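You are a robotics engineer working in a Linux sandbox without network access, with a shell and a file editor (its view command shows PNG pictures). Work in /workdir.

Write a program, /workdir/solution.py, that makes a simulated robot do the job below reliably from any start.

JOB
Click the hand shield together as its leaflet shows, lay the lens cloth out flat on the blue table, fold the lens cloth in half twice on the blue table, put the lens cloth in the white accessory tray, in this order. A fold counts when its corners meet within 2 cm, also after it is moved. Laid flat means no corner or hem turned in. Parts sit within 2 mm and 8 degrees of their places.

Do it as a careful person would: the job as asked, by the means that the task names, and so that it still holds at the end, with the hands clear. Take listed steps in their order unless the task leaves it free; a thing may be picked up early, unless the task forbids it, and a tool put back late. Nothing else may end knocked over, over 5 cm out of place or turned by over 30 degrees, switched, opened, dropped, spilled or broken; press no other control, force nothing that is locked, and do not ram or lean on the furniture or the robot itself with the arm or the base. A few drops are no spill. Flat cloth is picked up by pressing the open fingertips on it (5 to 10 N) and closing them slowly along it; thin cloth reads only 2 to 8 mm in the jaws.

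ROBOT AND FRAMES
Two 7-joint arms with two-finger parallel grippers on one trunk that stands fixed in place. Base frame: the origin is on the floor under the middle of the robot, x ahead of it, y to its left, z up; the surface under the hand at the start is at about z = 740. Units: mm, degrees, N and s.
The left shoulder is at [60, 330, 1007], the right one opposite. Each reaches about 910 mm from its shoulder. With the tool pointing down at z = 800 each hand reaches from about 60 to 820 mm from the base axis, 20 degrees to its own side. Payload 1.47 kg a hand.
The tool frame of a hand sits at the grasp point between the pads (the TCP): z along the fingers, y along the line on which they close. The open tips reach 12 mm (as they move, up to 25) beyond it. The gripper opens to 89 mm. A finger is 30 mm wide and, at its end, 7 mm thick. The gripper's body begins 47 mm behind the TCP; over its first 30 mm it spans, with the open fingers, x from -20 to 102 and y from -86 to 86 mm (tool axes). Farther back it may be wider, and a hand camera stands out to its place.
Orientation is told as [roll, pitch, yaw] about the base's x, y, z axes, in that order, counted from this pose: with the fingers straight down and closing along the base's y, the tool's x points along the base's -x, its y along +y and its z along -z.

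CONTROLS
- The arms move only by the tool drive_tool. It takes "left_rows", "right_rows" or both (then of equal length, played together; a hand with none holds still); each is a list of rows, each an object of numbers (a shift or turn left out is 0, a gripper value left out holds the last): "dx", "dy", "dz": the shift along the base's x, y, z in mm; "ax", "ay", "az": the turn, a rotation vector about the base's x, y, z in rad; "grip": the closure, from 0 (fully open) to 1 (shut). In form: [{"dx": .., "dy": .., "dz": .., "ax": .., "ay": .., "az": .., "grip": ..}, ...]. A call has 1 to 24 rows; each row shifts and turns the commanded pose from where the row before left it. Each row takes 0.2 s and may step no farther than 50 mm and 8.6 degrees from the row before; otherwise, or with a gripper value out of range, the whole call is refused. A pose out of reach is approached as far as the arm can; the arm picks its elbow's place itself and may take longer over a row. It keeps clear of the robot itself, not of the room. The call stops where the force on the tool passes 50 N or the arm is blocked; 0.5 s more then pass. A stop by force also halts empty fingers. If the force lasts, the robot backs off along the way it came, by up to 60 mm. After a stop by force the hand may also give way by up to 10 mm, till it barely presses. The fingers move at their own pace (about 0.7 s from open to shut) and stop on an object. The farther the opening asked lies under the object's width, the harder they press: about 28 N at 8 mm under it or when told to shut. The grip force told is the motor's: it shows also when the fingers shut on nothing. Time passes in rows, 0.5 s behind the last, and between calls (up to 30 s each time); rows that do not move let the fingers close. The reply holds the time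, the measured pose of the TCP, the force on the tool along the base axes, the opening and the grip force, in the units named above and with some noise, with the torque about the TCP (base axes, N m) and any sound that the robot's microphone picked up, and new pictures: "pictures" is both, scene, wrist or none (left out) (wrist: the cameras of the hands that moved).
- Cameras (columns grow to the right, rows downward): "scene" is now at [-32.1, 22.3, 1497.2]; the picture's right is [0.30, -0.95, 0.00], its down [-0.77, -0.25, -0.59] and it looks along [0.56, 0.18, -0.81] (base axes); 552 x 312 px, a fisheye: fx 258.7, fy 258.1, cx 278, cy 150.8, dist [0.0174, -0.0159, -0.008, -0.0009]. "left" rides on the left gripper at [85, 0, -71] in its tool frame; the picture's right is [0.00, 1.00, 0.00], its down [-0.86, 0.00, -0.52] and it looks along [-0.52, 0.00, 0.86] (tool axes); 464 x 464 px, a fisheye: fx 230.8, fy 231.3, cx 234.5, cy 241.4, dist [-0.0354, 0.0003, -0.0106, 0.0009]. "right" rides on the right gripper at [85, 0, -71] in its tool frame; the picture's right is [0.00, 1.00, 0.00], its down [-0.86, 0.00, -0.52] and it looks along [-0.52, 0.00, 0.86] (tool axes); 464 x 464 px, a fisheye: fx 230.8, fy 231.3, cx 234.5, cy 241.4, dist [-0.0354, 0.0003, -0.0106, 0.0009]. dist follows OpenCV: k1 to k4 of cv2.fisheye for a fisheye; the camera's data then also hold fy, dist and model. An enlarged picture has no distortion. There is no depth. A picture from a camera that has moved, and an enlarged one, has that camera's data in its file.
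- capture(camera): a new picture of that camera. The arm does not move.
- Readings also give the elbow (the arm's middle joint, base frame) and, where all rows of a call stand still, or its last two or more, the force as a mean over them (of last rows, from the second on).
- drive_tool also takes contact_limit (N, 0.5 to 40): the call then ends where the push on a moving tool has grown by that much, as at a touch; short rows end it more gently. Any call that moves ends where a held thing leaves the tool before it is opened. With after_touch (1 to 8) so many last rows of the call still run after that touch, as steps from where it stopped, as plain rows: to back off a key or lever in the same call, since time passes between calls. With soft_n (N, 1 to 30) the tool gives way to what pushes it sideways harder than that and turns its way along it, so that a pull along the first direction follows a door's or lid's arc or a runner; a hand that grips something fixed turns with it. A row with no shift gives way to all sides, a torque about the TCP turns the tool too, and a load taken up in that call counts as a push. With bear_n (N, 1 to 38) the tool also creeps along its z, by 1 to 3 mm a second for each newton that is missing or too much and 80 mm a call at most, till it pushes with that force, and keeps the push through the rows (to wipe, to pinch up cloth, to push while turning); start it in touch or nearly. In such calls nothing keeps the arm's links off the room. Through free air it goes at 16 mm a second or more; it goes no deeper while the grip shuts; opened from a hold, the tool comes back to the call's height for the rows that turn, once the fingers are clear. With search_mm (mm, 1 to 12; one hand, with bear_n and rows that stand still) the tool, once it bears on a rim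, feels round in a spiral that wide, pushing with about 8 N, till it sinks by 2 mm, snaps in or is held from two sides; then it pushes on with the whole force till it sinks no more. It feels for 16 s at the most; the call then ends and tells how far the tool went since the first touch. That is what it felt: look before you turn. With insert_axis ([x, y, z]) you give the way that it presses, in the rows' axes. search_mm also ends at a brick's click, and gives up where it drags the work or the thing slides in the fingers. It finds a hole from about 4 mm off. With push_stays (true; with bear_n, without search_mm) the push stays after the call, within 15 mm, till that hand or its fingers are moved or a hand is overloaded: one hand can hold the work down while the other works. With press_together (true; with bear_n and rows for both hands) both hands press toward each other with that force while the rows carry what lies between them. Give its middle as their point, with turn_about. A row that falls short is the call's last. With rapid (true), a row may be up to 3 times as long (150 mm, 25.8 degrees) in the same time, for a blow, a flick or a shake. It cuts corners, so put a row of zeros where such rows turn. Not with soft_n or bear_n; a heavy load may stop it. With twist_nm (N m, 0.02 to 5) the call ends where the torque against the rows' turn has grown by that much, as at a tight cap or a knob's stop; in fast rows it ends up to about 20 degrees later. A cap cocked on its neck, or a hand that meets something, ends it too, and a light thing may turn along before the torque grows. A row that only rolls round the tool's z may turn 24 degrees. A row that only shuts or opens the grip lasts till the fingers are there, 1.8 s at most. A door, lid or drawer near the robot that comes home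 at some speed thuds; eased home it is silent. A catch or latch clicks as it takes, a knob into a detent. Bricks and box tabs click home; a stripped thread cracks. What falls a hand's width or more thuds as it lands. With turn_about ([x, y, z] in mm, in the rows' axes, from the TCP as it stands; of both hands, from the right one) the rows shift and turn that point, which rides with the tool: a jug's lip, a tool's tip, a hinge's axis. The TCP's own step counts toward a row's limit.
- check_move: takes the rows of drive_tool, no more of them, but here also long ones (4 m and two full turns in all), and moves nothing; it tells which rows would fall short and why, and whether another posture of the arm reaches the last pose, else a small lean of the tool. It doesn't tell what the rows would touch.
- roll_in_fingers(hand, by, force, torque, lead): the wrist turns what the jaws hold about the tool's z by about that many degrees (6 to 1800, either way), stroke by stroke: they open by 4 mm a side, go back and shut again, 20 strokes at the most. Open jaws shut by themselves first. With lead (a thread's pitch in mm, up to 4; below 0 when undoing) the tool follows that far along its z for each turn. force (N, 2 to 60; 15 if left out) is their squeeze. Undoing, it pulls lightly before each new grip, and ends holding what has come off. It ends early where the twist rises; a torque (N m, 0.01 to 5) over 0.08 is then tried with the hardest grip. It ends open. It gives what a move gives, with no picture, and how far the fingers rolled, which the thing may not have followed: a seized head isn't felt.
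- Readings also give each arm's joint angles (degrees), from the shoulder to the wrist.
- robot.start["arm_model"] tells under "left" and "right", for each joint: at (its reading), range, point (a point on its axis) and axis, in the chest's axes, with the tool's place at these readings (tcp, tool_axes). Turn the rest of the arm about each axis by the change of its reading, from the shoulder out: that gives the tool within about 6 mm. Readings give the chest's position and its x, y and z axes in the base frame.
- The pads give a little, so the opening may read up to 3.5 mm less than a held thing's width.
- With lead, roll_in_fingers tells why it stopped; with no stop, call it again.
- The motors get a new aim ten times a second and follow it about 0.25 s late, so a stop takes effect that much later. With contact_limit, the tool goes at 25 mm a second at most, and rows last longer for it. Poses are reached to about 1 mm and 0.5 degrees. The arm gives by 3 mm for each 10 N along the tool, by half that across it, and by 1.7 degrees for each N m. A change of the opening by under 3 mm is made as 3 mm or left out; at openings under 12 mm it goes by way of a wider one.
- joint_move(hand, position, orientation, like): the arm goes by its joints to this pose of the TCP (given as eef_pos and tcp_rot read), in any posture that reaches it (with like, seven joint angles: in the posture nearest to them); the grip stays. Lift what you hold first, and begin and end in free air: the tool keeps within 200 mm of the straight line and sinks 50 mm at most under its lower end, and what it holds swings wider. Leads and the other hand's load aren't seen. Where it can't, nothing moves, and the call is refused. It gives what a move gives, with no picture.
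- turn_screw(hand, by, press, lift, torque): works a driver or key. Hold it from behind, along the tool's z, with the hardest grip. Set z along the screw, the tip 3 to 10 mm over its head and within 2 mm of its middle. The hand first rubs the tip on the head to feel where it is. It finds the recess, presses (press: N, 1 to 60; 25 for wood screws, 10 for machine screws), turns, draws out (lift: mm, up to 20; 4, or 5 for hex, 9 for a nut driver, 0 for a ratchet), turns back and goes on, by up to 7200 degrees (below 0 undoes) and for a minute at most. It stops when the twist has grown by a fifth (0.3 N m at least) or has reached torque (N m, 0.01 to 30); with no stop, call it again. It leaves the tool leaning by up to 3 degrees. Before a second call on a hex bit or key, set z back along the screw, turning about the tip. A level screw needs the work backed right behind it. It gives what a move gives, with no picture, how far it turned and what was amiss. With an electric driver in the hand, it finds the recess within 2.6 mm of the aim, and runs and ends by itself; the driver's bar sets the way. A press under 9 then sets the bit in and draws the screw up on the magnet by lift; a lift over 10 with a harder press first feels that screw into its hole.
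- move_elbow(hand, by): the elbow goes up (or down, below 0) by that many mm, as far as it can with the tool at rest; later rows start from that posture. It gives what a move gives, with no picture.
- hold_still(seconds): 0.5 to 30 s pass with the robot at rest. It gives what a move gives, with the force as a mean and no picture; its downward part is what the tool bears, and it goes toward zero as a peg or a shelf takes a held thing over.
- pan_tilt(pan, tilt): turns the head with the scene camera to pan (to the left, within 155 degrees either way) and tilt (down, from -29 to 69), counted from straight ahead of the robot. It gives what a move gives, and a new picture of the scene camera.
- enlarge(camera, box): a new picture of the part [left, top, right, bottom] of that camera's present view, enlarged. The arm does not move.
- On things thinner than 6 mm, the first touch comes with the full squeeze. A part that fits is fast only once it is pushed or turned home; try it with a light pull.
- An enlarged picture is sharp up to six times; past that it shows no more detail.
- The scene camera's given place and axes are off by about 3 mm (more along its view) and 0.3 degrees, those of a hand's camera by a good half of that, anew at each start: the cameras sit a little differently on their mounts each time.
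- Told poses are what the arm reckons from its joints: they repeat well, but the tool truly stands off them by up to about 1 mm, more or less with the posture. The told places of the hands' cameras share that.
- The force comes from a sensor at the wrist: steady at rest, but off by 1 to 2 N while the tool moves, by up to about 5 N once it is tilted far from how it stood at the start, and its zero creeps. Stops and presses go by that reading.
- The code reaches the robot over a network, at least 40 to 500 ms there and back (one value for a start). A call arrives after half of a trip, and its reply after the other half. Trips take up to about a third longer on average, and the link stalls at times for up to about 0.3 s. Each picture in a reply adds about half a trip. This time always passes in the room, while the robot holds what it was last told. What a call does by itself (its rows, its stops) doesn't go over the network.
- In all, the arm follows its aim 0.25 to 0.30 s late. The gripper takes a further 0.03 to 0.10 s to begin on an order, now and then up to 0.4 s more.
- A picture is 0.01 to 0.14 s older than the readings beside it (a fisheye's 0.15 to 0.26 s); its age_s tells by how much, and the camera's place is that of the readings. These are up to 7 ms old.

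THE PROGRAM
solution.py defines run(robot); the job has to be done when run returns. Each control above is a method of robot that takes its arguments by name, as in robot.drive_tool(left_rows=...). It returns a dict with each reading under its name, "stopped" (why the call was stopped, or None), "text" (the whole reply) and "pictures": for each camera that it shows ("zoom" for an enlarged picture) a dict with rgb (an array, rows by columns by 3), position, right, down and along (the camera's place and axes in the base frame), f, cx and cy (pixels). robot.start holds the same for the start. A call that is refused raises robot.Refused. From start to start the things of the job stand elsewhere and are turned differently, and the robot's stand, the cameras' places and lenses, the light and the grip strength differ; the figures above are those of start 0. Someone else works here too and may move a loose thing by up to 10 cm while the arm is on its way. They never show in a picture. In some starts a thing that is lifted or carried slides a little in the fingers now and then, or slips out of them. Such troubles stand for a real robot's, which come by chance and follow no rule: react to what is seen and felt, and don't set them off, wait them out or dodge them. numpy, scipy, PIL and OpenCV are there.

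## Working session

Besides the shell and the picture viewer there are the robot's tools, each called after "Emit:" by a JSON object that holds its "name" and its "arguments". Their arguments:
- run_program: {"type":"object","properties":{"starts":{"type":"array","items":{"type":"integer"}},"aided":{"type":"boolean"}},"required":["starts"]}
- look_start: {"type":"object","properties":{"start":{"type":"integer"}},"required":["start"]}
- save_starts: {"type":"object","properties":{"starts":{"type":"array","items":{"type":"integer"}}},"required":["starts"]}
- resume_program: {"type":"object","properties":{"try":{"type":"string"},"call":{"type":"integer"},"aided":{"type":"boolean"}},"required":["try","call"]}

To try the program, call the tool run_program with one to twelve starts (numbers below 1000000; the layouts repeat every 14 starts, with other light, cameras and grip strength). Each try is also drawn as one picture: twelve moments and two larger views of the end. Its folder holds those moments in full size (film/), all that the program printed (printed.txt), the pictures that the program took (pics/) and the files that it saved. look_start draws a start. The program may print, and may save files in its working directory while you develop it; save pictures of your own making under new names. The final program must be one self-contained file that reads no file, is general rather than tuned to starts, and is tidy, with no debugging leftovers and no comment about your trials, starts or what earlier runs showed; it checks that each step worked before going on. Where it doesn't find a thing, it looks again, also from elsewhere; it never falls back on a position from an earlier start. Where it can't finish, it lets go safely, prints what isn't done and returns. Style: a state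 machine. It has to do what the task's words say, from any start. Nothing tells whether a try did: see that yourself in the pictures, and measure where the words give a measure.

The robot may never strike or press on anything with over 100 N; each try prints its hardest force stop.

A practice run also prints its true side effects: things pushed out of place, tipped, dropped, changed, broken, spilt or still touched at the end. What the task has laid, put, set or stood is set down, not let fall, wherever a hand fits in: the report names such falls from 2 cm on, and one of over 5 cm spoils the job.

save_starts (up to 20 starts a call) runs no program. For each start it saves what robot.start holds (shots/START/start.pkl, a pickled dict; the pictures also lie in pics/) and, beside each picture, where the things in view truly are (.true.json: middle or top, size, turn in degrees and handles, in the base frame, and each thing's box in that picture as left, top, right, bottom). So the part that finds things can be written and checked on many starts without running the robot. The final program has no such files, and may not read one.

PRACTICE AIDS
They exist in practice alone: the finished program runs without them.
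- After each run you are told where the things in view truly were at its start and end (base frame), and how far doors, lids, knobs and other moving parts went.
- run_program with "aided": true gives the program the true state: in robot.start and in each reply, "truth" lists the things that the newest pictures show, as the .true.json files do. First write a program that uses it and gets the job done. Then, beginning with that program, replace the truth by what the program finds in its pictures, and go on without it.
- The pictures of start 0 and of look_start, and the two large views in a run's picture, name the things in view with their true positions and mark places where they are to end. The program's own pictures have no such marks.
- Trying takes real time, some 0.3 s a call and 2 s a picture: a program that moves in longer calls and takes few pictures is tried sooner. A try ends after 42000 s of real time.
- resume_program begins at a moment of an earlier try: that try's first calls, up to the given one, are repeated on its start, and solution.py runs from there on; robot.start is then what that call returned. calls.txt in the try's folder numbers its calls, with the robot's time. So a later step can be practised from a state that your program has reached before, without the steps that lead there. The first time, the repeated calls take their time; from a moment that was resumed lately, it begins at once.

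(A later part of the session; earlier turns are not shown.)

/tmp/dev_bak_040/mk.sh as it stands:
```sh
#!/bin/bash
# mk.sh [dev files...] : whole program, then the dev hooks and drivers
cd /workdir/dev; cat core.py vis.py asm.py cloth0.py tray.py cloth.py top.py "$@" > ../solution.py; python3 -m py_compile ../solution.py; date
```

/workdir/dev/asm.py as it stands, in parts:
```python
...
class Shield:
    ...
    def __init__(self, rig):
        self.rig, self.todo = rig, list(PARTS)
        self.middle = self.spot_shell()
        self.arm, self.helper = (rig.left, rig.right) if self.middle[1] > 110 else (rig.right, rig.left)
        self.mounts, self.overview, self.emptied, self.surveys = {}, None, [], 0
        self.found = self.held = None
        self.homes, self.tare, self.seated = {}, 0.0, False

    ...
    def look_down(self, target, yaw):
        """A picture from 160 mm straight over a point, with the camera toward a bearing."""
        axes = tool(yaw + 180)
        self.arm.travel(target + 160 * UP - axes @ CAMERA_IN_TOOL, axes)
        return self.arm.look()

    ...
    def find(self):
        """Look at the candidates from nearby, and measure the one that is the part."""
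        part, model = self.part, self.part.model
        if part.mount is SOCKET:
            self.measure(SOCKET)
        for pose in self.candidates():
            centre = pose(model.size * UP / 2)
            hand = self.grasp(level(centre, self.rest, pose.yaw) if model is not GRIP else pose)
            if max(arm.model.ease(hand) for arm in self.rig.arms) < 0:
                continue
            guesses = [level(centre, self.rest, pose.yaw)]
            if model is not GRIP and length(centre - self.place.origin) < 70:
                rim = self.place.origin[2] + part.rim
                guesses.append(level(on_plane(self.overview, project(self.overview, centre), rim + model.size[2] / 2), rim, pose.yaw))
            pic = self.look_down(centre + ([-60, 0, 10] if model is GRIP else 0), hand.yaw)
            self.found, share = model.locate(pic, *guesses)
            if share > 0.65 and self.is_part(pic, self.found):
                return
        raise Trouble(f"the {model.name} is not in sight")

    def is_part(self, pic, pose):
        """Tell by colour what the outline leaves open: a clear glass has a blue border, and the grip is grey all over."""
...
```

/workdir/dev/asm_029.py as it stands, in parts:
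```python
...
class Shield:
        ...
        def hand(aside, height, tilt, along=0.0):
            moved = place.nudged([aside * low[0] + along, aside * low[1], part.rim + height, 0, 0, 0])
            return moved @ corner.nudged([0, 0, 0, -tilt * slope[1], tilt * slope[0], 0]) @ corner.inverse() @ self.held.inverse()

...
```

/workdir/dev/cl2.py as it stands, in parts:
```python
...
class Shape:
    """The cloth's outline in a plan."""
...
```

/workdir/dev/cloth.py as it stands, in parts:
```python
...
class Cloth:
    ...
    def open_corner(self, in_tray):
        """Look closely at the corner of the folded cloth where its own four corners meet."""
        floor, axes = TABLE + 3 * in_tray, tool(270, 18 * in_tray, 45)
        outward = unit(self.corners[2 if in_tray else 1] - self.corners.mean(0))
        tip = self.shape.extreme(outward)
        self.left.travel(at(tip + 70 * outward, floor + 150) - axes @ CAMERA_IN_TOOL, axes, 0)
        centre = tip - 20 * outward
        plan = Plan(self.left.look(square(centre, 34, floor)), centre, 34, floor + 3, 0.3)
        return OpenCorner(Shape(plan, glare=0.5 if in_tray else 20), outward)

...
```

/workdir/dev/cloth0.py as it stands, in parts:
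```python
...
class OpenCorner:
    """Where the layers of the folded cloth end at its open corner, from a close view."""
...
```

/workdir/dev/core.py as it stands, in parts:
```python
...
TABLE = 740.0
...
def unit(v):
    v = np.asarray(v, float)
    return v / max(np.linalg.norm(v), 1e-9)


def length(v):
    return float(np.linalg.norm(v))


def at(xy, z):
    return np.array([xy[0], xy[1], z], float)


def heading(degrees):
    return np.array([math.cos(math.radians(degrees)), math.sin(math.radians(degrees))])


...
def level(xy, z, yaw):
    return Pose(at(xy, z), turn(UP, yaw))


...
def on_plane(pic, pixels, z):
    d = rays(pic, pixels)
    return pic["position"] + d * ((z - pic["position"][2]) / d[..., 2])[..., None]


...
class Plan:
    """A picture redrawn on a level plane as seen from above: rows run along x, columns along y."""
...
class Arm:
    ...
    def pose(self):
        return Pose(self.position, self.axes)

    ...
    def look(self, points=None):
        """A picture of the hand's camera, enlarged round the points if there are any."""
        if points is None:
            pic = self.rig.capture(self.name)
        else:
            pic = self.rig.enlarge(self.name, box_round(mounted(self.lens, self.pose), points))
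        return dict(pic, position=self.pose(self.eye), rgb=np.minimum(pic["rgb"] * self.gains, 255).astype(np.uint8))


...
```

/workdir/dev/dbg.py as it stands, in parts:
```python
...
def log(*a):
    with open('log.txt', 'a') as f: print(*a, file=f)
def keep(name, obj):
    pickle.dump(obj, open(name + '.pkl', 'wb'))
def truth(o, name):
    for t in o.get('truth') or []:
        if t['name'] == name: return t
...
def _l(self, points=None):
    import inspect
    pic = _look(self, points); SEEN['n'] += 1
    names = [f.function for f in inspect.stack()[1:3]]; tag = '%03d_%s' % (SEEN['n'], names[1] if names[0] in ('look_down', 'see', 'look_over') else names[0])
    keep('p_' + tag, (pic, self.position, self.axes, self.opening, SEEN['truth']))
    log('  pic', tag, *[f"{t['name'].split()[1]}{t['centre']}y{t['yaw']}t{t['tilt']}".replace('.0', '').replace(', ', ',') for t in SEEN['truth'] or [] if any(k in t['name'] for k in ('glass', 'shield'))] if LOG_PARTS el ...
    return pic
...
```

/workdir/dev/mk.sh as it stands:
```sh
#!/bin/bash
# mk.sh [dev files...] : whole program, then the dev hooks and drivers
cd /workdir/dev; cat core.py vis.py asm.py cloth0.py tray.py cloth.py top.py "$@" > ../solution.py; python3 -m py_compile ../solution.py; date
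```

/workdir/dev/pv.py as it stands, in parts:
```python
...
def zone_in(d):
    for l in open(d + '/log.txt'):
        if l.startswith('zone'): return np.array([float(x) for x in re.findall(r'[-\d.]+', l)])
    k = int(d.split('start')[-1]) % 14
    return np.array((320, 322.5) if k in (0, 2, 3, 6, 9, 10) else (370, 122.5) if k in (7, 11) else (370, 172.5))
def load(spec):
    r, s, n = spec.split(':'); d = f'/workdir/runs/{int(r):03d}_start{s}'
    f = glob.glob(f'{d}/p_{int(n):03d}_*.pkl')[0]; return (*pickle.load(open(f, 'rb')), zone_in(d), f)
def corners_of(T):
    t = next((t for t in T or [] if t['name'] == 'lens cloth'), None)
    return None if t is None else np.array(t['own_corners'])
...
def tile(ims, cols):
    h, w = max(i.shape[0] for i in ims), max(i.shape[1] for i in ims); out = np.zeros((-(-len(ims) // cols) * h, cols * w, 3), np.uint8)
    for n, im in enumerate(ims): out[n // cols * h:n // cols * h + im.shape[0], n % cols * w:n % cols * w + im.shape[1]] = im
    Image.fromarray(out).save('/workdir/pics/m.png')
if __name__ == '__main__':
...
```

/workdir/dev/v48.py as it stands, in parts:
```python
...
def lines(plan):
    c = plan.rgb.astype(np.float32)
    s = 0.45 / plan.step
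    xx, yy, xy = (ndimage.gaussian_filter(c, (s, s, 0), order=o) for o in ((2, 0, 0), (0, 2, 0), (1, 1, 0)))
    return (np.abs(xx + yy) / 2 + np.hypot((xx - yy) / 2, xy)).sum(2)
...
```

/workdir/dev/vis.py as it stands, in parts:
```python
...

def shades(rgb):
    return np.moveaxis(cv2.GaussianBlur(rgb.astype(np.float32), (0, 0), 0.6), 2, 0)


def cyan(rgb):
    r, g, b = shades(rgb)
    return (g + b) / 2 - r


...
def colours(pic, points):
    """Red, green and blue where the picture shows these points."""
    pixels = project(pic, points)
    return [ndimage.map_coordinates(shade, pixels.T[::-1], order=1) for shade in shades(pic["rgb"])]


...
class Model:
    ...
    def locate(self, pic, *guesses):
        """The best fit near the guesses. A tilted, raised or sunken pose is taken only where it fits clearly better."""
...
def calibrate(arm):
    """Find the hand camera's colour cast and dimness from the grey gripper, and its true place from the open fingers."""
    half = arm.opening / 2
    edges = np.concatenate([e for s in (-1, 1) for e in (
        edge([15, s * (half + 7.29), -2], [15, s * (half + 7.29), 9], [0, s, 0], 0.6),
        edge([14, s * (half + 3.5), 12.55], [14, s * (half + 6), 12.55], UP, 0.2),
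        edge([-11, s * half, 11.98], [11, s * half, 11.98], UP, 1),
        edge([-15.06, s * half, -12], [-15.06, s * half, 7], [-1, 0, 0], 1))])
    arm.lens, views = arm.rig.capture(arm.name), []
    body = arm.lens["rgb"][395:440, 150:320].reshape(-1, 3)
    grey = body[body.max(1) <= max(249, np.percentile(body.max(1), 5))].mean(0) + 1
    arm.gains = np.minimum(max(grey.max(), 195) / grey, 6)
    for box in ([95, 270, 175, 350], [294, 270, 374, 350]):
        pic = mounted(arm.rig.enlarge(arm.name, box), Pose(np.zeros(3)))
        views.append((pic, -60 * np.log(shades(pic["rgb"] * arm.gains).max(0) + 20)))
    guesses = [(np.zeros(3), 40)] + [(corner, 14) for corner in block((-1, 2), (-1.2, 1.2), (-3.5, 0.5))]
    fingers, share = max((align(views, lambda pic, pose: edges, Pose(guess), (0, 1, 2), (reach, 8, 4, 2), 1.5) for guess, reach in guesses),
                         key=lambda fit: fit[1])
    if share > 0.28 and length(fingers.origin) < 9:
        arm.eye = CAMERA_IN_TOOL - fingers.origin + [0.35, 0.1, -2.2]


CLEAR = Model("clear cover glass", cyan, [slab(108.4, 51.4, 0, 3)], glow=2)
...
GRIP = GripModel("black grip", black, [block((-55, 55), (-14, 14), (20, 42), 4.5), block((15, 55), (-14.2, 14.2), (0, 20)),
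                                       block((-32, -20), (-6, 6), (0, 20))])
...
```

```bash
cd /workdir/dev; sed -i 's/tool(270, 18 \* in_tray, 45)/tool(270, 10 * in_tray, 45)/' cloth.py; ./mk.sh dbg.py; cat v75.py; cat v74.py; ls ../runs/06[6-9]*/ | grep -c open_corner; ls ../runs/069_start190 | tail -22; cat ../runs/069_start193/log.txt | cut -c1-200 | grep -v '^t[0-9]' | head -90
```

```text
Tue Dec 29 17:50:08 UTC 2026
# transitions between classes of spread cloth
import glob, sys, re, numpy as np, collections
def cls(sh):
    if not sh or not sh[1] or sh[0] < .5: return 'x'
    d, w, c, s, o = sh[1]
    if d >= 285.5 and w >= 285.5:
        return 'FLAT' if c <= 11 and s <= 8 and o <= 10 else 'corner'
    return 'small' if sh[0] < .735 else 'depth' if w >= 280 else 'width' if d >= 280 else 'both'
T = collections.defaultdict(collections.Counter)
for run in sys.argv[1:]:
  for f in sorted(glob.glob(f'/workdir/runs/{run}_start*/log.txt')):
    ev = []
    for l in open(f):
        if l.startswith('=='): n, t = l.split()[1:3]; ev.append(dict(n=n, t=float(t[1:]), err=None, shape=None))
        elif l.startswith('!!') and ev: ev[-1]['err'] = l[3:30]
        elif l.startswith('  shape') and ev and ev[-1]['n'] == 'JUDGE_CLOTH':
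            a = float(l.split()[3]); m = re.search(r'size \[\s*([\d.]+)\s+([\d.]+).*misfit \[(.*)\]', l)
            ev[-1]['shape'] = (a, (float(m[1]), float(m[2]), *[float(x) for x in m[3].split()]) if m else None)
    acts = []; shape = None
    for e in ev:
        if e['n'] == 'JUDGE_CLOTH': shape = e['shape']
        elif e['n'] in ('SPREAD_CLOTH', 'LAY_BACK', 'TURN_CLOTH', 'FOLD_ONCE', 'RETURN_TRAY'): acts.append((e['n'][0], e['err'], shape))
    seq = ''
    for i, (n, err, shape) in enumerate(acts[:-1]):
        prev = acts[i - 1][0] if i else '-'
        if n in 'LT' and acts[i + 1][0] != 'R': T[prev + n, cls(shape)][cls(acts[i + 1][2])] += 1
for k in sorted(T): print(k, sum(T[k].values()), dict(T[k].most_common()))
# nearly flat cloths: where the true corners lie against the seen rectangle
import glob, sys, re, json, numpy as np
L = np.linalg.norm
for run in sys.argv[1:]:
  for f in sorted(glob.glob(f'/workdir/runs/{run}_start*/log.txt')):
    lines = open(f).read().split('\n'); st = None; pic = None; out = None
    for l in lines:
        if l.startswith('=='):
            n = l.split()[1]
            if n in ('SPREAD_CLOTH', 'LAY_BACK', 'TURN_CLOTH', 'FOLD_ONCE') and out: print(out, n[0]); out = None
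            if n in ('SPREAD_CLOTH', 'LAY_BACK', 'TURN_CLOTH'): prev = n[0]
            st = n
        elif l.startswith('  pic') and 'survey' in l: pic = l
        elif l.startswith('  shape') and st == 'JUDGE_CLOTH':
            out = None
            m = re.search(r'rect (\[\[.*\]\]) size \[\s*([\d.]+)\s+([\d.]+).*misfit \[(.*)\]', l)
            if not m or float(m[2]) < 286 or float(m[3]) < 285 or 'cloth' not in pic: continue
            mis = [int(float(x)) for x in m[4].split()]
            if mis[0] > 26 or mis[1] > 12: continue
            r = np.array(json.loads(m[1]), float); k = np.array(json.loads(re.search(r'cloth (\[\[.*\]\])', pic)[1]), float)
            c = r.mean(0); s = ''
            for q in r:
                j = np.argmin(L(k[:, :2] - q, axis=1)); inward = (c - q) / L(c - q); s += ' %3.0f/%2.0f' % ((k[j, :2] - q) @ inward, k[j, 2])
            sides = sorted(L(k[i] - k[(i + 1) % 4]) for i in range(4))
            out = '%s:%s:%s %s %3.0fx%3.0f %-12s in/z%s minside %.0f %s' % (run[1:], f.split('start')[1][:3], pic.split()[1][:3], prev, float(m[2]), float(m[3]), mis, s, sides[0], re.search(r'top \d+ open [\d.]+', pic)[0])
95
p_090_survey.pkl
p_091_survey.pkl
p_092_survey.pkl
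p_093_survey.pkl
p_094_survey.pkl
p_095_lower_corner.pkl
p_096_lower_corner.pkl
p_097_find.pkl
p_098_survey.pkl
p_099_open_corner.pkl
p_100_open_corner.pkl
p_101_survey.pkl
p_102_open_corner.pkl
p_103_survey.pkl
p_104_open_corner.pkl
p_105_find.pkl
p_106_open_corner.pkl
p_107_find.pkl
p_108_find.pkl
pics
printed.txt
solution.py
== PREPARE t0
calib left [1.6 1.1 0.6] [1.07 1.   1.01]
calib right [-0.2  1.4 -0.3] [1.28 1.21 1.21]
== SURVEY_BOARD t8
  pic 001_survey cover[690,-188,759]y-90t0 green[610,-188,759]y-90t0 cover[530,-188,759]y-90t0 glass[419,-261,755]y-126t9 shield[434,5,771]y0t0 shield[604,8,766]y-90t0
    fit red shell [603.3   9.2 753. ] yaw 0.1 moved [-1.46  0.87  0.  ] [0.  0.  0.1] share 0.98
    fit red shell [611.6   9.3 753. ] yaw -179.9 moved [-6.83 -0.9   0.  ] [0.  0.  0.1] share 0.91
    fit window holder [647.9   8.8 753. ] yaw 90.1 moved [-0.51  1.34  0.  ] [0. 0. 0.] share 0.91
    fit grip socket [549.5   8.8 753. ] yaw 0.1 moved [ 0.25 -0.35  0.  ] [0. 0. 0.] share 0.96
    fit window holder [569.   10.2 753. ] yaw -89.9 moved [-1.    3.48  0.  ] [0. 0. 0.] share 0.02
    fit grip socket [652.7   3.3 753. ] yaw -179.9 moved [12.87  6.02  0.  ] [0. 0. 0.] share 0.30
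  pic 002_measure cover[690,-188,759]y-90t0 green[610,-188,759]y-90t0 cover[530,-188,759]y-90t0 glass[419,-261,755]y-126t9 shield[434,5,771]y0t0 shield[604,8,766]y-90t0 leaflet[882,244,873]y-96t0
    fit window holder [648.9   7.9 752.8] yaw 90.0 moved [-1.44  0.35 -0.2 ] [ 0.   0.  -0.1] share 1.00
== FIND_PART t18
    locate clear cover glass [ 612.6 -191.4  740. ] yaw 89.6 tilt 3.7 share 1.00
    locate clear cover glass [ 529.4 -186.   759.3] yaw 89.2 tilt 0.0 share 0.90
    locate clear cover glass [654.8  17.8 763.6] yaw 87.9 tilt 7.1 share 0.69
    locate clear cover glass [549.5 -17.8 750.8] yaw 90.9 tilt 16.9 share 0.56
  pic 003_find cover[690,-188,759]y-90t0 green[610,-188,759]y-90t0 cover[530,-188,759]y-90t0 glass[419,-261,755]y-126t9 shield[434,5,771]y0t0 shield[604,8,766]y-90t0
    locate clear cover glass [ 529.8 -189.5  759.3] yaw 89.2 tilt 0.0 share 0.59
  pic 004_find cover[690,-188,759]y-90t0 green[610,-188,759]y-90t0 cover[530,-188,759]y-90t0 glass[419,-261,755]y-126t9 shield[434,5,771]y0t0 shield[604,8,766]y-90t0 leaflet[882,244,873]y-96t0
    locate clear cover glass [655.1  16.9 748.8] yaw 89.9 tilt 0.3 share 0.72
!! the clear cover glass is not in sight
== CLEAR_HANDS t25
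== SURVEY_BOARD t29
  pic 005_survey cover[690,-188,759]y-90t0 green[610,-188,759]y-90t0 cover[530,-188,759]y-90t0 glass[419,-261,755]y-126t9 shield[434,5,771]y0t0 shield[604,8,766]y-90t0
    fit red shell [603.4   9.2 752.8] yaw -0.0 moved [1.63 0.77 0.  ] [ 0.  0. -0.] share 0.99
    fit red shell [608.2   9.2 752.8] yaw -179.9 moved [-6.46 -0.83  0.  ] [0.  0.  0.1] share 0.90
    fit window holder [645.7   9.2 752.8] yaw 90.0 moved [0.09 3.7  0.  ] [0. 0. 0.] share 0.71
    fit grip socket [549.3   9.2 752.8] yaw -0.0 moved [-0.05 -0.02  0.  ] [0. 0. 0.] share 0.99
    fit window holder [562.2   9.2 752.8] yaw -89.9 moved [0. 0. 0.] [0. 0. 0.] share 0.00
    fit grip socket [653.   13.1 752.8] yaw -179.9 moved [ 9.23 -3.87  0.  ] [0. 0. 0.] share 0.24
  pic 006_measure cover[690,-188,759]y-90t0 green[610,-188,759]y-90t0 cover[530,-188,759]y-90t0 glass[419,-261,755]y-126t9 shield[434,5,771]y0t0 shield[604,8,766]y-90t0 leaflet[882,244,873]y-96t0
    fit window holder [649.4   7.7 752.6] yaw 90.0 moved [-1.41 -0.07 -0.17] [ 0.  0. -0.] share 1.00
== FIND_PART t37
    locate clear cover glass [ 615.6 -196.7  736. ] yaw 89.8 tilt 2.0 share 0.99
    locate clear cover glass [633.8   8.2 784.6] yaw 90.0 tilt 23.8 share 0.75
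    locate clear cover glass [ 529.1 -192.4  744.6] yaw 90.2 tilt 3.9 share 0.95
    locate clear cover glass [651.1  37.1 735.7] yaw 93.0 tilt 14.4 share 0.53
  pic 007_find cover[690,-188,759]y-90t0 green[610,-188,759]y-90t0 cover[530,-188,759]y-90t0 glass[419,-261,755]y-126t9 shield[434,5,771]y0t0 shield[604,8,766]y-90t0
    locate clear cover glass [ 528.5 -187.5  756. ] yaw 90.6 tilt 7.4 share 0.58
  pic 008_find cover[690,-188,759]y-90t0 green[610,-188,759]y-90t0 cover[530,-188,759]y-90t0 glass[419,-261,755]y-126t9 shield[434,5,771]y0t0 shield[604,8,766]y-90t0 leaflet[882,244,873]y-96t0
    locate clear cover glass [642.8  17.7 750.4] yaw 90.0 tilt 0.2 share 0.67
!! the clear cover glass is not in sight
== CLEAR_HANDS t44
== SURVEY_BOARD t48
  pic 009_survey cover[690,-188,759]y-90t0 green[610,-188,759]y-90t0 cover[530,-188,759]y-90t0 glass[419,-261,755]y-126t9 shield[434,5,771]y0t0 shield[604,8,766]y-90t0
    fit red shell [603.1   8.9 752.6] yaw -0.1 moved [-0.6   1.56  0.  ] [ 0.   0.  -0.1] share 0.98
    fit red shell [609.3   8.9 752.6] yaw 179.9 moved [-5.53 -1.54  0.  ] [ 0.   0.  -0.1] share 0.91
    fit window holder [648.5   7.3 752.6] yaw 89.9 moved [-1.58  0.66  0.  ] [0. 0. 0.] share 0.69
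    fit grip socket [549.1   9.7 752.6] yaw -0.1 moved [0.02 0.65 0.  ] [0. 0. 0.] share 0.95
    fit window holder [555.1  16.1 752.6] yaw -90.1 moved [-7.11 -8.21  0.  ] [0. 0. 0.] share 0.07
    fit grip socket [652.9   2.7 752.6] yaw 179.9 moved [10.4   6.17  0.  ] [0. 0. 0.] share 0.26
  pic 010_measure cover[690,-188,759]y-90t0 green[610,-188,759]y-90t0 cover[530,-188,759]y-90t0 glass[419,-261,755]y-126t9 shield[434,5,771]y0t0 shield[604,8,766]y-90t0 leaflet[882,244,873]y-96t0
    fit window holder [649.4   7.8 752.7] yaw 89.9 moved [-1.09 -0.26  0.03] [0. 0. 0.] share 1.00
== FIND_PART t55
    locate clear cover glass [ 611.6 -186.8  746.9] yaw 90.0 tilt 6.5 share 0.99
    locate clear cover glass [ 528.  -186.2  757.5] yaw 90.4 tilt 19.9 share 0.91
    locate clear cover glass [640.7   6.6 767.1] yaw 94.0 tilt 24.6 share 0.81
    locate clear cover glass [ 697.1 -186.9  741.7] yaw 89.4 tilt 8.5 share 0.99
  pic 011_find cover[690,-188,759]y-90t0 green[610,-188,759]y-90t0 cover[530,-188,759]y-90t0 glass[419,-261,755]y-126t9 shield[434,5,771]y0t0 shield[604,8,766]y-90t0
    locate clear cover glass [ 689.8 -187.8  756.5] yaw 89.0 tilt 6.4 share 0.72
== PICK_PART t59
== LINE_UP t67
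  pic 012_size_up cover[550,7,804]y-90t7 green[610,-188,759]y-90t0 cover[530,-188,759]y-90t0 glass[419,-261,755]y-126t9 shield[434,5,771]y0t0 shield[604,8,766]y-90t0 leaflet[882,244,873]y-96t0
    fit clear cover glass [550.3   7.3 804.1] yaw 89.7 moved [-0.86  0.35  3.88] [ 0.  -5.9 -0. ] share 0.66
!! the part has slid in the fingers
== CLEAR_HANDS t70
== SURVEY_BOARD t80
  pic 013_survey cover[691,-188,759]y-91t0 green[610,-188,759]y-90t0 cover[530,-188,759]y-90t0 glass[419,-261,755]y-126t9 shield[434,5,771]y0t0 shield[604,8,766]y-90t0
    fit red shell [604.3   9.3 752.7] yaw -180.0 moved [-4.58  0.06  0.  ] [0. 0. 0.] share 0.88
    fit red shell [600.8   9.3 752.7] yaw 0.0 moved [ 1.02 -0.05  0.  ] [0. 0. 0.] share 0.85
    fit window holder [555.8   9.3 752.7] yaw -90.0 moved [ 0.02 -2.52  0.  ] [0. 0. 0.] share 0.01
    fit grip socket [651.9   9.3 752.7] yaw -180.0 moved [6.45 0.05 0.  ] [0. 0. 0.] share 0.26
    fit window holder [647.    8.4 752.7] yaw 90.0 moved [-0.99 -0.22  0.  ] [0. 0. 0.] share 0.70
    fit grip socket [548.8   8.9 752.7] yaw 0.0 moved [ 2.02 -0.45  0.  ] [0. 0. 0.] share 0.88
  pic 014_measure cover[691,-188,759]y-91t0 green[610,-188,759]y-90t0 cover[530,-188,759]y-90t0 glass[419,-261,755]y-126t9 shield[434,5,771]y0t0 shield[604,8,766]y-90t0 leaflet[882,244,873]y-96t0
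    fit window holder [649.2   7.6 752.7] yaw 90.0 moved [-1.69 -2.5  -0.  ] [ 0.   0.  -0.1] share 1.00
== FIND_PART t87
    locate clear cover glass [ 616.9 -191.7  738.4] yaw 89.4 tilt 5.5 share 0.99
    locate clear cover glass [630.1   4.3 783.6] yaw 91.9 tilt 21.6 share 0.75
    locate clear cover glass [555.1 -16.3 735.8] yaw 89.6 tilt 11.2 share 0.56
    locate clear cover glass [ 391.9 -246.6  742.8] yaw 105.7 tilt 25.7 share 0.30
  pic 015_find cover[691,-188,759]y-91t0 green[610,-188,759]y-90t0 cover[530,-188,759]y-90t0 glass[419,-261,755]y-126t9 shield[434,5,771]y0t0 shield[604,8,766]y-90t0 leaflet[882,244,873]y-96t0
    locate clear cover glass [642.9  18.2 748.4] yaw 90.0 tilt 1.3 share 0.67
!! the clear cover glass is not in sight
== CLEAR_HANDS t90
== SURVEY_BOARD t94
  pic 016_survey cover[691,-188,759]y-91t0 green[610,-188,759]y-90t0 cover[530,-188,759]y-90t0 glass[419,-261,755]y-126t9 shield[434,5,771]y0t0 shield[604,8,766]y-90t0
    fit red shell [603.    9.1 752.7] yaw -0.0 moved [-0.74  0.77  0.  ] [ 0.  0. -0.] share 0.98
```

```bash
cd /workdir; python3 dev/pv.py 3 230 1 69:193:1@raw 69:193:3@raw 69:193:7@raw 69:193:11@raw 69:193:12@raw 69:193:9@raw
```

```text
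(no output)
```

View /workdir/pics/m.png

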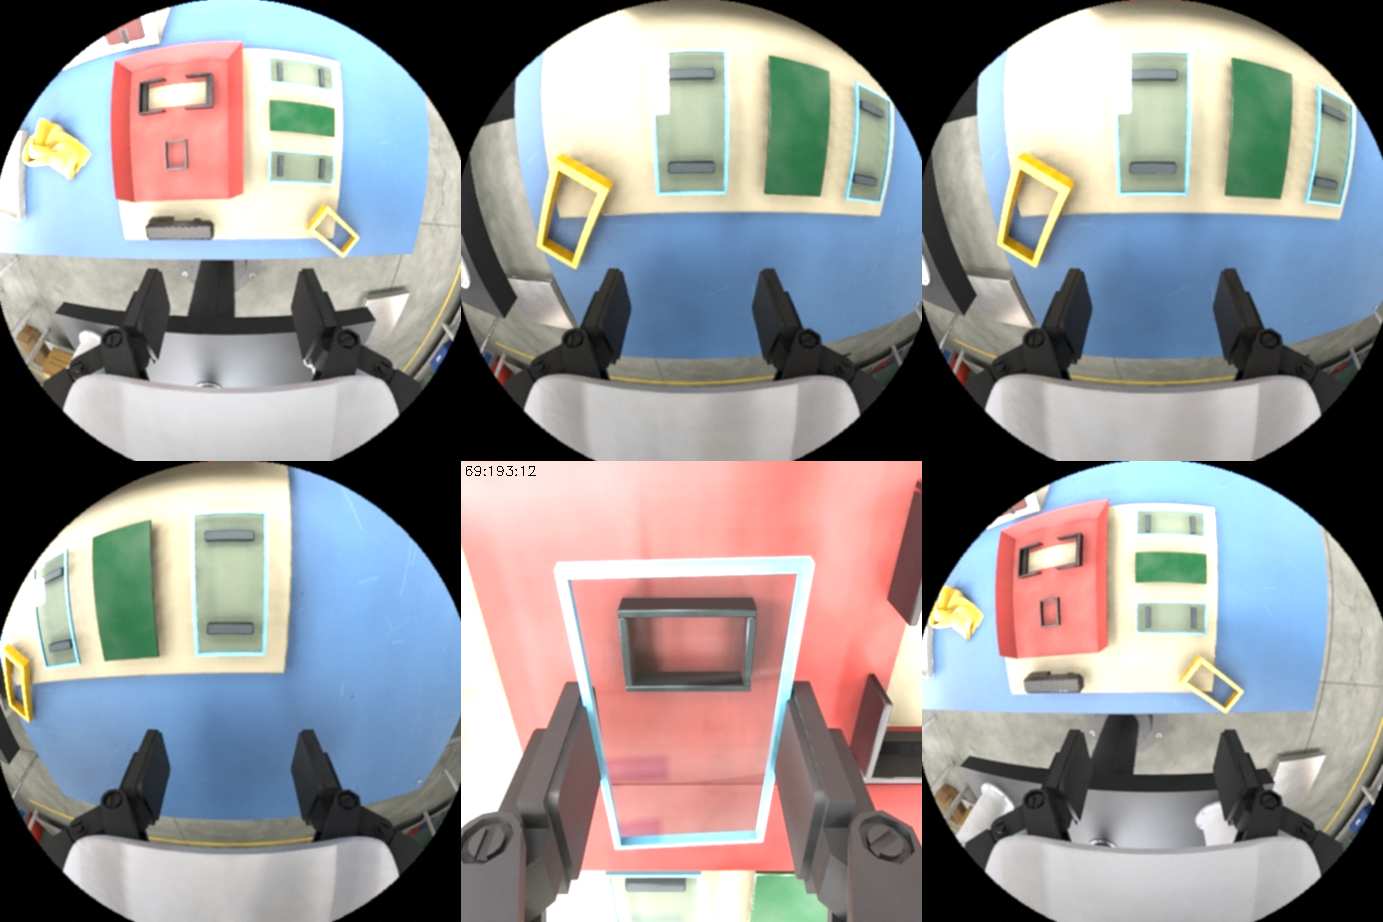

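```bash
cd /workdir; ls runs/069_start193/pics | head -40; cat > dev/v80.py <<'E'
import sys, glob, pickle, re, json; sys.path[:0] = ['/workdir', '/workdir/dev']
from pv import *
def raw_of(spec):
    pic, pos, axes, op, T, o, f = load(spec); d = f.rsplit('/', 1)[0]; text = open(d + '/log.txt').read()
    best = None
    G = [np.array([float(x) for x in re.findall(r'-?[\d.]+', re.search('calib %s (.*)' % a, text)[1])][3:]) for a in ('left', 'right')]
    for g in sorted(glob.glob(d + '/pics/*.json')):
        if 'true' in g: continue
        j = json.load(open(g))
        if 'position' not in j or length(np.array(j['position']) - pic['position']) > 12: continue
        raw = np.array(Image.open(g[:-5] + '.png'))[..., :3]
        if raw.shape != pic['rgb'].shape: continue
        for gain in G:
            e = np.abs(np.minimum(raw * gain, 255) - pic['rgb']).mean()
            if best is None or e < best[0]: best = e, raw, gain
    return pic, best, T
if __name__ == '__main__':
    ims = []
    for n in (3, 7, 11):
        pic, (e, raw, gain), T = raw_of('69:193:%d' % n); print(n, e, gain); ims.append(raw)
        t = min((t for t in T if 'cover' in t['name']), key=lambda t: length(np.array(t['centre'][:2]) - pic['position'][:2]))
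        guess = level(np.array(t['centre'][:2]) + [1.5, -2], 757.8, t['yaw'] + 1)
        for name, rgb in (('old', pic['rgb']), ('new', (np.minimum(raw * gain / gain.min(), 255) * gain.min()).astype(np.float32))):
            p, s = CLEAR.locate(dict(pic, rgb=rgb), guess); print('  ', name, t['centre'], p.origin, 'yaw %.1f tilt %.1f share %.2f' % (p.yaw, p.tilt, s))
    tile(ims, 3)
E
python3 dev/v80.py
```

```text
000_left.json
000_left.png
000_right.json
000_right.png
000_scene.json
000_scene.png
001_left.json
001_left.png
002_zoom.json
002_zoom.png
003_zoom.json
003_zoom.png
004_right.json
004_right.png
005_zoom.json
005_zoom.png
006_zoom.json
006_zoom.png
007_scene.json
007_scene.png
012_right.json
012_right.png
014_right.json
014_right.png
017_right.json
017_right.png
019_right.json
019_right.png
024_right.json
024_right.png
027_right.json
027_right.png
030_right.json
030_right.png
032_right.json
032_right.png
037_right.json
037_right.png
040_right.json
040_right.png
3 0.5815391058511692 [1.3 1.2 1.2]
   old [530.0, -188.0, 759.0] [ 529.8 -189.5  757.8] yaw -90.9 tilt 0.0 share 0.59
   new [530.0, -188.0, 759.0] [ 529.  -188.4  757.8] yaw -90.1 tilt 0.0 share 1.00
7 0.5747929826843045 [1.3 1.2 1.2]
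   old [530.0, -188.0, 759.0] [ 528.6 -187.6  754.6] yaw -89.4 tilt 7.5 share 0.58
   new [530.0, -188.0, 759.0] [ 529.  -188.4  757.8] yaw -90.2 tilt 0.0 share 0.98
11 0.6161669670283393 [1.3 1.2 1.2]
   old [690.0, -188.0, 759.0] [ 689.9 -188.1  754.9] yaw -91.0 tilt 5.8 share 0.75
   new [690.0, -188.0, 759.0] [ 689.2 -188.1  757.8] yaw -90.0 tilt 0.0 share 0.92
```

View /workdir/pics/m.png

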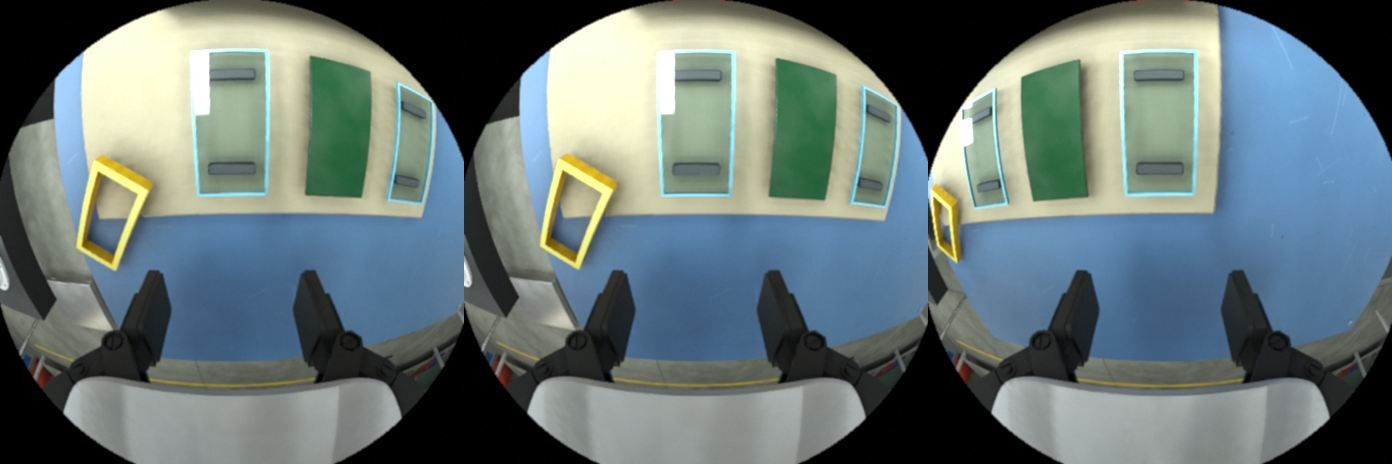

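```bash
cd /workdir/dev; python3 - <<'E'
def edit(f, *pairs):
    s = open(f).read()
    for a, b in pairs:
        assert s.count(a) == 1, (f, a, s.count(a)); s = s.replace(a, b)
    open(f, 'w').write(s)
edit('core.py', ('''        return dict(pic, position=self.pose(self.eye), rgb=np.minimum(pic["rgb"] * self.gains, 255).astype(np.uint8))''',
 '''        balanced = np.minimum(pic["rgb"] * self.gains, 255 * self.gains.min())
        return dict(pic, position=self.pose(self.eye), rgb=balanced.astype(np.float32))'''))
edit('vis.py', ('''def shades(rgb):
    return np.moveaxis(cv2.GaussianBlur(rgb.astype(np.float32), (0, 0), 0.6), 2, 0)''', '''def shades(rgb, ceiling=255):
    """Red, green and blue, smoothed. A brightened picture holds values over 255."""
    return np.moveaxis(cv2.GaussianBlur(np.minimum(rgb.astype(np.float32), ceiling), (0, 0), 0.6), 2, 0)'''),
 ('''def cyan(rgb):
    r, g, b = shades(rgb)''', '''def cyan(rgb):
    r, g, b = shades(rgb, np.inf)'''),
 ('for shade in shades(pic["rgb"])]', 'for shade in shades(pic["rgb"], np.inf)]'),
 ('shades(pic["rgb"] * arm.gains).max(0)', 'shades(pic["rgb"] * arm.gains, np.inf).max(0)'))
edit('dbg.py', ("keep('p_' + tag, (pic, self.position", "keep('p_' + tag, (dict(pic, rgb=pic['rgb'].astype(np.float16)), self.position"))
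edit('pv.py', ("return (*pickle.load(open(f, 'rb')), zone_in(d), f)", "r = pickle.load(open(f, 'rb')); r[0]['rgb'] = r[0]['rgb'].astype(np.float32); return (*r, zone_in(d), f)"),
  ("Image.fromarray(out).save", "Image.fromarray(out).save"), ("n % cols * w + im.shape[1]] = im", "n % cols * w + im.shape[1]] = np.clip(im, 0, 255)"))
E
./mk.sh dbg.py; df -h /workdir | tail -1
cat > v81.py <<'E'
from v80 import *
for d in sorted(glob.glob('/workdir/runs/0[3-6]*_start*')):
    try: lines = open(d + '/log.txt').read().split('\n')
    except OSError: continue
    cal = [re.findall(r'-?[\d.]+', l)[3:] for l in lines if l.startswith('calib')]; out = []
    for a, b in zip(lines, lines[1:]):
        m = re.search(r'locate clear.*tilt ([\d.]+) share ([\d.]+)', b)
        if a.startswith('  pic') and '_find' in a and m: out.append('%s:%s/%s' % (a.split()[1][:3], m[2], m[1]))
    if out: print(d[14:], [min(map(float, c)) for c in cal], *out[:6])
E
python3 v81.py | awk '{print}' | cut -c1-150
```

```text
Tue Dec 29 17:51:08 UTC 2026
/dev/vda        252G  9.3G   72G  12% /
030_start56 [] 003:1.00/0.0
030_start58 [] 003:0.89/0.0 011:0.97/0.0 015:1.00/0.0
030_start60 [] 003:1.00/0.0 011:1.00/0.0 015:1.00/0.0 019:1.00/0.0 023:1.00/0.0 027:1.00/0.0
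030_start61 [] 003:1.00/0.0 011:1.00/0.0
030_start63 [] 003:1.00/0.0 009:1.00/0.0 017:0.67/8.2 018:1.00/0.0 026:1.00/0.0
030_start64 [] 003:1.00/0.0 013:1.00/0.0
030_start66 [] 003:1.00/0.0 011:1.00/0.0
030_start67 [] 007:1.00/0.0
031_start46 [] 003:1.00/0.0 011:1.00/0.0 019:1.00/0.0
031_start56 [] 003:1.00/0.0 011:1.00/0.0
031_start59 [] 003:1.00/0.0 011:1.00/0.0
031_start60 [] 003:1.00/0.0 013:1.00/0.0
031_start63 [] 003:1.00/0.0 011:1.00/0.0
031_start67 [] 003:1.00/0.0 017:1.00/0.0
031_start68 [] 003:1.00/0.0
031_start70 [] 003:1.00/0.0 011:1.00/0.0
032_start46 [] 003:1.00/0.0 011:1.00/0.0
032_start56 [] 003:1.00/0.0 011:1.00/0.0
032_start60 [] 003:1.00/0.0 011:1.00/0.0
032_start67 [] 003:1.00/0.0 011:1.00/0.0
032_start68 [] 003:1.00/0.0 011:1.00/0.0 014:1.00/20.7 021:1.00/0.0 022:0.70/8.0 023:0.59/15.8
032_start71 [] 003:1.00/0.0 011:1.00/0.0
032_start76 [] 003:1.00/0.0 011:1.00/0.0 014:1.00/0.0
032_start81 [] 003:1.00/0.0 027:1.00/0.0
041_start136 [1.0, 1.0] 003:1.00/0.0 019:1.00/0.0
041_start137 [1.0, 1.0] 003:1.00/0.0
041_start138 [1.0, 1.0] 003:1.00/0.0 031:1.00/0.0
041_start139 [1.0, 1.0] 003:1.00/0.0 011:0.88/0.0 014:1.00/0.3
041_start140 [1.0, 1.0] 003:1.00/0.0 011:1.00/0.0 014:1.00/20.6
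041_start141 [1.0, 1.0] 003:1.00/0.0 011:1.00/0.0
041_start142 [1.0, 1.0] 003:1.00/0.0 011:1.00/0.0
041_start143 [1.0, 1.0] 003:1.00/0.0 019:1.00/0.0
041_start144 [1.0, 1.0] 003:1.00/0.0 015:1.00/0.0
041_start145 [1.0, 1.0] 003:1.00/0.0 011:1.00/0.0 014:1.00/9.8
041_start146 [1.0, 1.0] 003:1.00/0.0 011:1.00/0.0 015:0.92/3.3
041_start147 [1.0, 1.0] 003:0.69/0.5 004:1.00/0.0 012:1.00/0.0
059_start160 [1.0, 1.0] 003:1.00/0.0 014:1.00/0.0 018:1.00/0.0
059_start161 [1.0, 1.0] 003:1.00/0.0 011:1.00/0.0
059_start162 [1.0, 1.0] 003:1.00/0.0 011:1.00/0.0
059_start163 [1.0, 1.0] 003:1.00/0.0 011:1.00/0.0
059_start164 [1.0, 1.0] 003:1.00/0.0 011:1.00/0.0
059_start165 [1.0, 1.0] 003:1.00/0.0 014:1.00/0.0
059_start166 [1.06, 1.12] 003:1.00/0.0 017:1.00/0.0 020:1.00/18.5 023:1.00/20.0
059_start167 [1.0, 1.0] 003:1.00/0.0 011:1.00/0.0
059_start168 [1.0, 1.0] 003:1.00/0.0 011:1.00/0.0
059_start169 [1.0, 1.0] 003:1.00/0.0 011:1.00/0.0
059_start170 [1.04, 1.04] 003:1.00/0.0 011:1.00/0.0
059_start171 [1.0, 1.0] 003:1.00/0.0 011:1.00/0.0
066_start172 [1.0, 1.0] 003:1.00/0.0 011:1.00/0.0
066_start173 [1.0, 1.0] 003:0.68/0.1 004:1.00/0.0 012:1.00/0.0 015:1.00/0.1
066_start174 [1.0, 1.0] 003:1.00/0.0 011:1.00/0.0
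066_start175 [1.02, 1.0] 003:1.00/0.0 011:1.00/0.0
066_start176 [1.0, 1.0] 003:1.00/0.0 011:1.00/0.0
066_start177 [1.0, 1.02] 003:1.00/0.0 011:1.00/0.0
066_start178 [1.0, 1.06] 003:1.00/0.0 011:1.00/0.0
066_start179 [1.0, 1.0] 003:1.00/0.0 011:1.00/0.0
066_start180 [1.0, 1.0] 003:0.98/0.0 011:0.99/0.0
066_start181 [1.0, 1.06] 003:1.00/0.0 011:1.00/0.0
066_start182 [1.0, 1.07] 003:1.00/0.0 011:1.00/0.0
066_start183 [1.0, 1.0] 003:1.00/0.0 011:1.00/0.0
069_start184 [1.0, 1.0] 003:1.00/0.0 011:1.00/0.0
069_start185 [1.0, 1.09] 003:1.00/0.0 011:1.00/0.0
069_start186 [1.0, 1.0] 003:1.00/0.0 017:1.00/0.0 020:1.00/21.0
069_start187 [1.0, 1.0] 003:1.00/0.0 011:1.00/0.0
069_start188 [1.0, 1.0] 003:1.00/0.0 011:1.00/0.0
069_start189 [1.01, 1.0] 003:1.00/0.0 006:1.00/0.5 014:1.00/0.0
069_start190 [1.0, 1.13] 003:1.00/0.0 011:0.95/0.0
069_start191 [1.0, 1.0] 003:1.00/0.0 006:1.00/13.7 014:1.00/0.0
069_start192 [1.0, 1.0] 003:1.00/0.0 011:1.00/0.0
069_start193 [1.0, 1.21] 003:0.59/0.0 004:0.72/0.3 007:0.58/7.4 008:0.67/0.2 011:0.72/6.4 015:0.67/1.3
069_start194 [1.0, 1.0] 003:1.00/0.0 006:1.00/0.0 009:1.00/10.0 017:1.00/0.0
069_start195 [1.0, 1.0] 003:1.00/0.0 011:0.95/0.0
```

```bash
cd /workdir/dev; python3 - <<'E'
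def edit(f, *pairs):
    s = open(f).read()
    for a, b in pairs:
        assert s.count(a) == 1, (f, a, s.count(a)); s = s.replace(a, b)
    open(f, 'w').write(s)
edit('asm.py', ('self.mounts, self.overview, self.emptied, self.surveys = {}, None, [], 0', 'self.mounts, self.overview, self.emptied, self.surveys, self.misses = {}, None, [], 0, 0'),
 ('''            pic = self.look_down(centre + ([-60, 0, 10] if model is GRIP else 0), hand.yaw)
''', '''            aside = at(30 * heading(130 * self.misses), 0) * (self.misses > 0)  # seen from elsewhere, a glare lies elsewhere
            pic = self.look_down(centre + aside + ([-60, 0, 10] if model is GRIP else 0), hand.yaw)
'''),
 ('''self.is_part(pic, self.found):
                return
''', '''self.is_part(pic, self.found):
                self.misses = 0
                return
        self.misses += 1
'''))
E
./mk.sh dbg.py
cat > v82.py <<'E'
from pv import *
def looks():
    for f in sorted(glob.glob('/workdir/runs/0[6-9]*_start*/p_*_open_corner.pkl')):
        r, s, n = re.search(r'(\d+)_start(\d+)/p_(\d+)', f).groups(); spec = f'{int(r)}:{s}:{int(n)}'
        pic, pos, axes, op, T, o, _ = load(spec); K = corners_of(T)
        if K is None: continue
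        centre = on_plane(pic, np.array(pic['rgb'].shape[1::-1]) / 2, TABLE + 4)[:2]
        tray = centre[1] - o[1] > 330
        outward = unit(pic['position'][:2] - centre)
        t = truth(dict(truth=T), 'lens cloth')
        outward = unit(K[:, :2].mean(0) - np.array(t['centre'][:2])) if False else outward
        floor = TABLE + 3 * tray; centre = pic['position'][:2] - 90 * outward
        yield spec, pic, centre, outward, floor, tray, K
if __name__ == '__main__':
    for spec, pic, centre, outward, floor, tray, K in looks():
        true = max(length(a - b) for a in K for b in K)
        try:
            c = OpenCorner(Shape(Plan(pic, centre, 34, floor + 3, 0.3), glare=0.5 if tray else 20), outward); est = '%4.1f curl %3.1f' % (c.scatter, c.curl); ok = c.scatter < (17 if tray else 15)
        except Trouble as e: est, ok = str(e), False
        print('%-11s %s true %4.1f z %2.0f est %s %s' % (spec, 'T' if tray else '-', true, K[:, 2].max() - floor, est, 'FALSE ACCEPT' if ok and true > 20 else 'false reject' if not ok and true < 17 else ''))
E
python3 v82.py > /tmp/old.txt; cat /tmp/old.txt
```

```text
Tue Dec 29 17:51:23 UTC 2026
65:148:7    - true 12.2 z  3 est  0.0 curl 0.0 
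65:148:9    T true  8.8 z  4 est  6.7 curl 0.0 
66:173:111  - true 17.8 z 14 est  5.4 curl 2.2 
66:173:113  T true 11.7 z 13 est  6.7 curl 0.6 
66:174:58   - true 13.6 z 10 est  8.5 curl 0.0 
66:174:60   T true 17.7 z 11 est 17.8 curl 2.1 
66:174:127  - true 15.4 z 11 est 10.2 curl 0.0 
66:174:129  T true 14.2 z 12 est 14.0 curl 2.2 
66:175:69   - true 22.8 z 13 est 16.1 curl 1.1 
66:175:71   T true 23.9 z 10 est 23.1 curl 0.0 
66:176:48   - true 14.9 z  5 est  8.6 curl 0.0 
66:176:50   T true 13.8 z  6 est  9.9 curl 0.0 
66:176:98   - true  8.1 z  2 est  0.0 curl 0.0 
66:176:136  - true 11.7 z 13 est  6.1 curl 0.0 
66:176:138  T true 11.9 z 11 est 14.7 curl 2.1 
66:177:48   - true 19.1 z  7 est  0.0 curl 0.0 
66:177:50   T true 24.7 z  6 est  9.7 curl 0.0 FALSE ACCEPT
66:177:88   - true 13.8 z 11 est 10.8 curl 0.0 
66:177:90   T true 10.6 z 10 est 30.4 curl 0.0 false reject
66:177:131  - true 11.4 z 13 est  7.0 curl 0.0 
66:177:133  T true 17.6 z 21 est 20.9 curl 0.0 
66:177:158  - true 19.3 z 16 est  6.2 curl 0.6 
66:177:160  T true 20.4 z 12 est 22.3 curl 0.8 
66:178:119  - true 13.6 z  8 est  6.2 curl 0.3 
66:178:121  T true 13.6 z 12 est 16.0 curl 0.0 
66:179:76   - true 18.1 z 11 est 11.2 curl 0.0 
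66:179:78   T true 23.4 z  9 est 22.0 curl 0.0 
66:179:113  - true 43.9 z 16 est  0.0 curl 0.0 FALSE ACCEPT
66:179:162  - true 21.3 z 12 est  0.0 curl 0.0 FALSE ACCEPT
66:179:164  T true 19.0 z  9 est 17.2 curl 0.0 
66:180:160  - true 15.7 z 12 est 16.5 curl 0.4 false reject
66:180:162  T true 22.0 z 15 est 22.1 curl 1.1 
66:181:97   - true 16.6 z  9 est 17.6 curl 0.0 false reject
66:181:99   T true 19.9 z 12 est 17.6 curl 0.0 
66:181:160  - true  9.9 z  4 est  5.7 curl 0.0 
66:181:162  T true 16.4 z 10 est 19.9 curl 0.0 false reject
66:182:67   - true 13.9 z  8 est 10.2 curl 0.4 
66:182:97   - true 12.4 z 13 est 12.0 curl 3.2 
66:182:99   T true 14.7 z 13 est 12.8 curl 3.1 
66:182:138  - true 27.5 z 13 est 19.0 curl 0.6 
66:182:140  T true 20.3 z  9 est 19.7 curl 0.0 
66:183:95   - true 16.6 z 13 est 12.2 curl 0.8 
66:183:97   T true 13.4 z 13 est 13.4 curl 0.1 
68:148:3    - true 12.2 z  3 est  0.0 curl 0.0 
68:148:5    - true 12.2 z  3 est  0.0 curl 0.0 
68:148:7    T true  8.3 z  4 est  0.0 curl 0.0 
69:184:52   - true 14.5 z  9 est 12.1 curl 0.0 
69:184:53   - true 12.8 z  7 est 11.7 curl 0.0 
69:184:55   T true 19.7 z 10 est 20.6 curl 0.2 
69:184:77   - true  6.7 z  6 est  0.6 curl 0.3 
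69:184:78   - true  5.9 z  5 est  5.2 curl 0.0 
69:184:80   T true 22.6 z  7 est 21.9 curl 0.0 
69:185:129  - true 27.7 z 24 est 32.5 curl 8.8 
69:185:130  - true 18.4 z 12 est 16.2 curl 2.7 
69:185:132  - true 26.6 z 10 est 23.8 curl 0.7 
69:185:134  - true 56.1 z  8 est  6.8 curl 0.0 FALSE ACCEPT
69:186:77   - true 10.6 z  5 est  0.0 curl 0.0 
69:186:78   - true 10.4 z  3 est  0.0 curl 0.0 
69:186:80   T true  9.0 z  7 est  7.7 curl 0.0 
69:187:132  - true 14.1 z  6 est 17.3 curl 1.1 false reject
69:187:133  - true 14.9 z  4 est 15.6 curl 0.0 false reject
69:187:135  T true 25.1 z  7 est 26.5 curl 0.0 
69:189:57   - true  9.9 z  4 est  5.7 curl 0.0 
69:189:58   - true  9.8 z  3 est  5.1 curl 0.0 
69:189:60   T true 15.0 z  6 est 15.4 curl 0.0 
69:189:85   - true 16.4 z 14 est 12.9 curl 0.0 
69:189:86   - true 14.7 z  8 est 11.1 curl 0.0 
69:189:88   T true 22.9 z 10 est 24.1 curl 0.0 
69:190:48   - true  7.1 z  5 est  6.3 curl 0.0 
69:190:49   - true  7.1 z  3 est  5.7 curl 0.0 
69:190:51   T true 18.9 z  7 est 20.9 curl 0.0 
69:190:99   - true 15.7 z  7 est 13.5 curl 0.0 
69:190:100  - true 15.0 z  4 est 13.3 curl 0.0 
69:190:102  - true 27.2 z  7 est 21.7 curl 0.5 
69:190:104  - true 35.0 z  4 est  9.8 curl 0.0 FALSE ACCEPT
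69:190:106  T true 44.4 z  5 est  7.1 curl 0.0 FALSE ACCEPT
69:191:79   - true 14.4 z 10 est 14.4 curl 0.0 
69:191:80   - true 14.4 z  9 est 14.3 curl 0.0 
69:191:82   - true 13.9 z  9 est 14.4 curl 0.0 
69:191:84   - true 20.1 z  9 est 20.3 curl 0.0 
69:191:86   T true 34.2 z  9 est  1.0 curl 0.4 FALSE ACCEPT
69:191:111  - true 15.0 z 13 est 12.2 curl 1.6 
69:191:112  - true 15.0 z 12 est  9.9 curl 0.7 
69:191:114  - true 15.0 z 12 est 10.8 curl 1.0 
69:191:116  - true 17.8 z 14 est 18.8 curl 2.4 
69:191:118  T true 34.0 z 14 est 12.5 curl 0.0 FALSE ACCEPT
69:192:62   - true  8.2 z  9 est  0.1 curl 0.0 
69:192:63   - true  8.1 z  7 est  5.7 curl 0.0 
69:192:65   T true 10.4 z 12 est  3.9 curl 1.6 
69:194:68   - true 11.7 z 11 est 10.8 curl 0.0 
69:194:69   - true  9.3 z  7 est  9.2 curl 0.0 
69:194:71   T true 25.0 z  8 est 26.6 curl 0.0 
69:194:100  - true 34.0 z  9 est 34.2 curl 0.0 
69:194:101  - true 33.2 z  7 est 33.3 curl 0.0 
69:195:98   - true 10.2 z 10 est  5.5 curl 0.0 
69:195:99   - true 10.0 z  9 est  0.0 curl 0.0 
69:195:101  T true 16.3 z 10 est 18.6 curl 0.0 false reject
```

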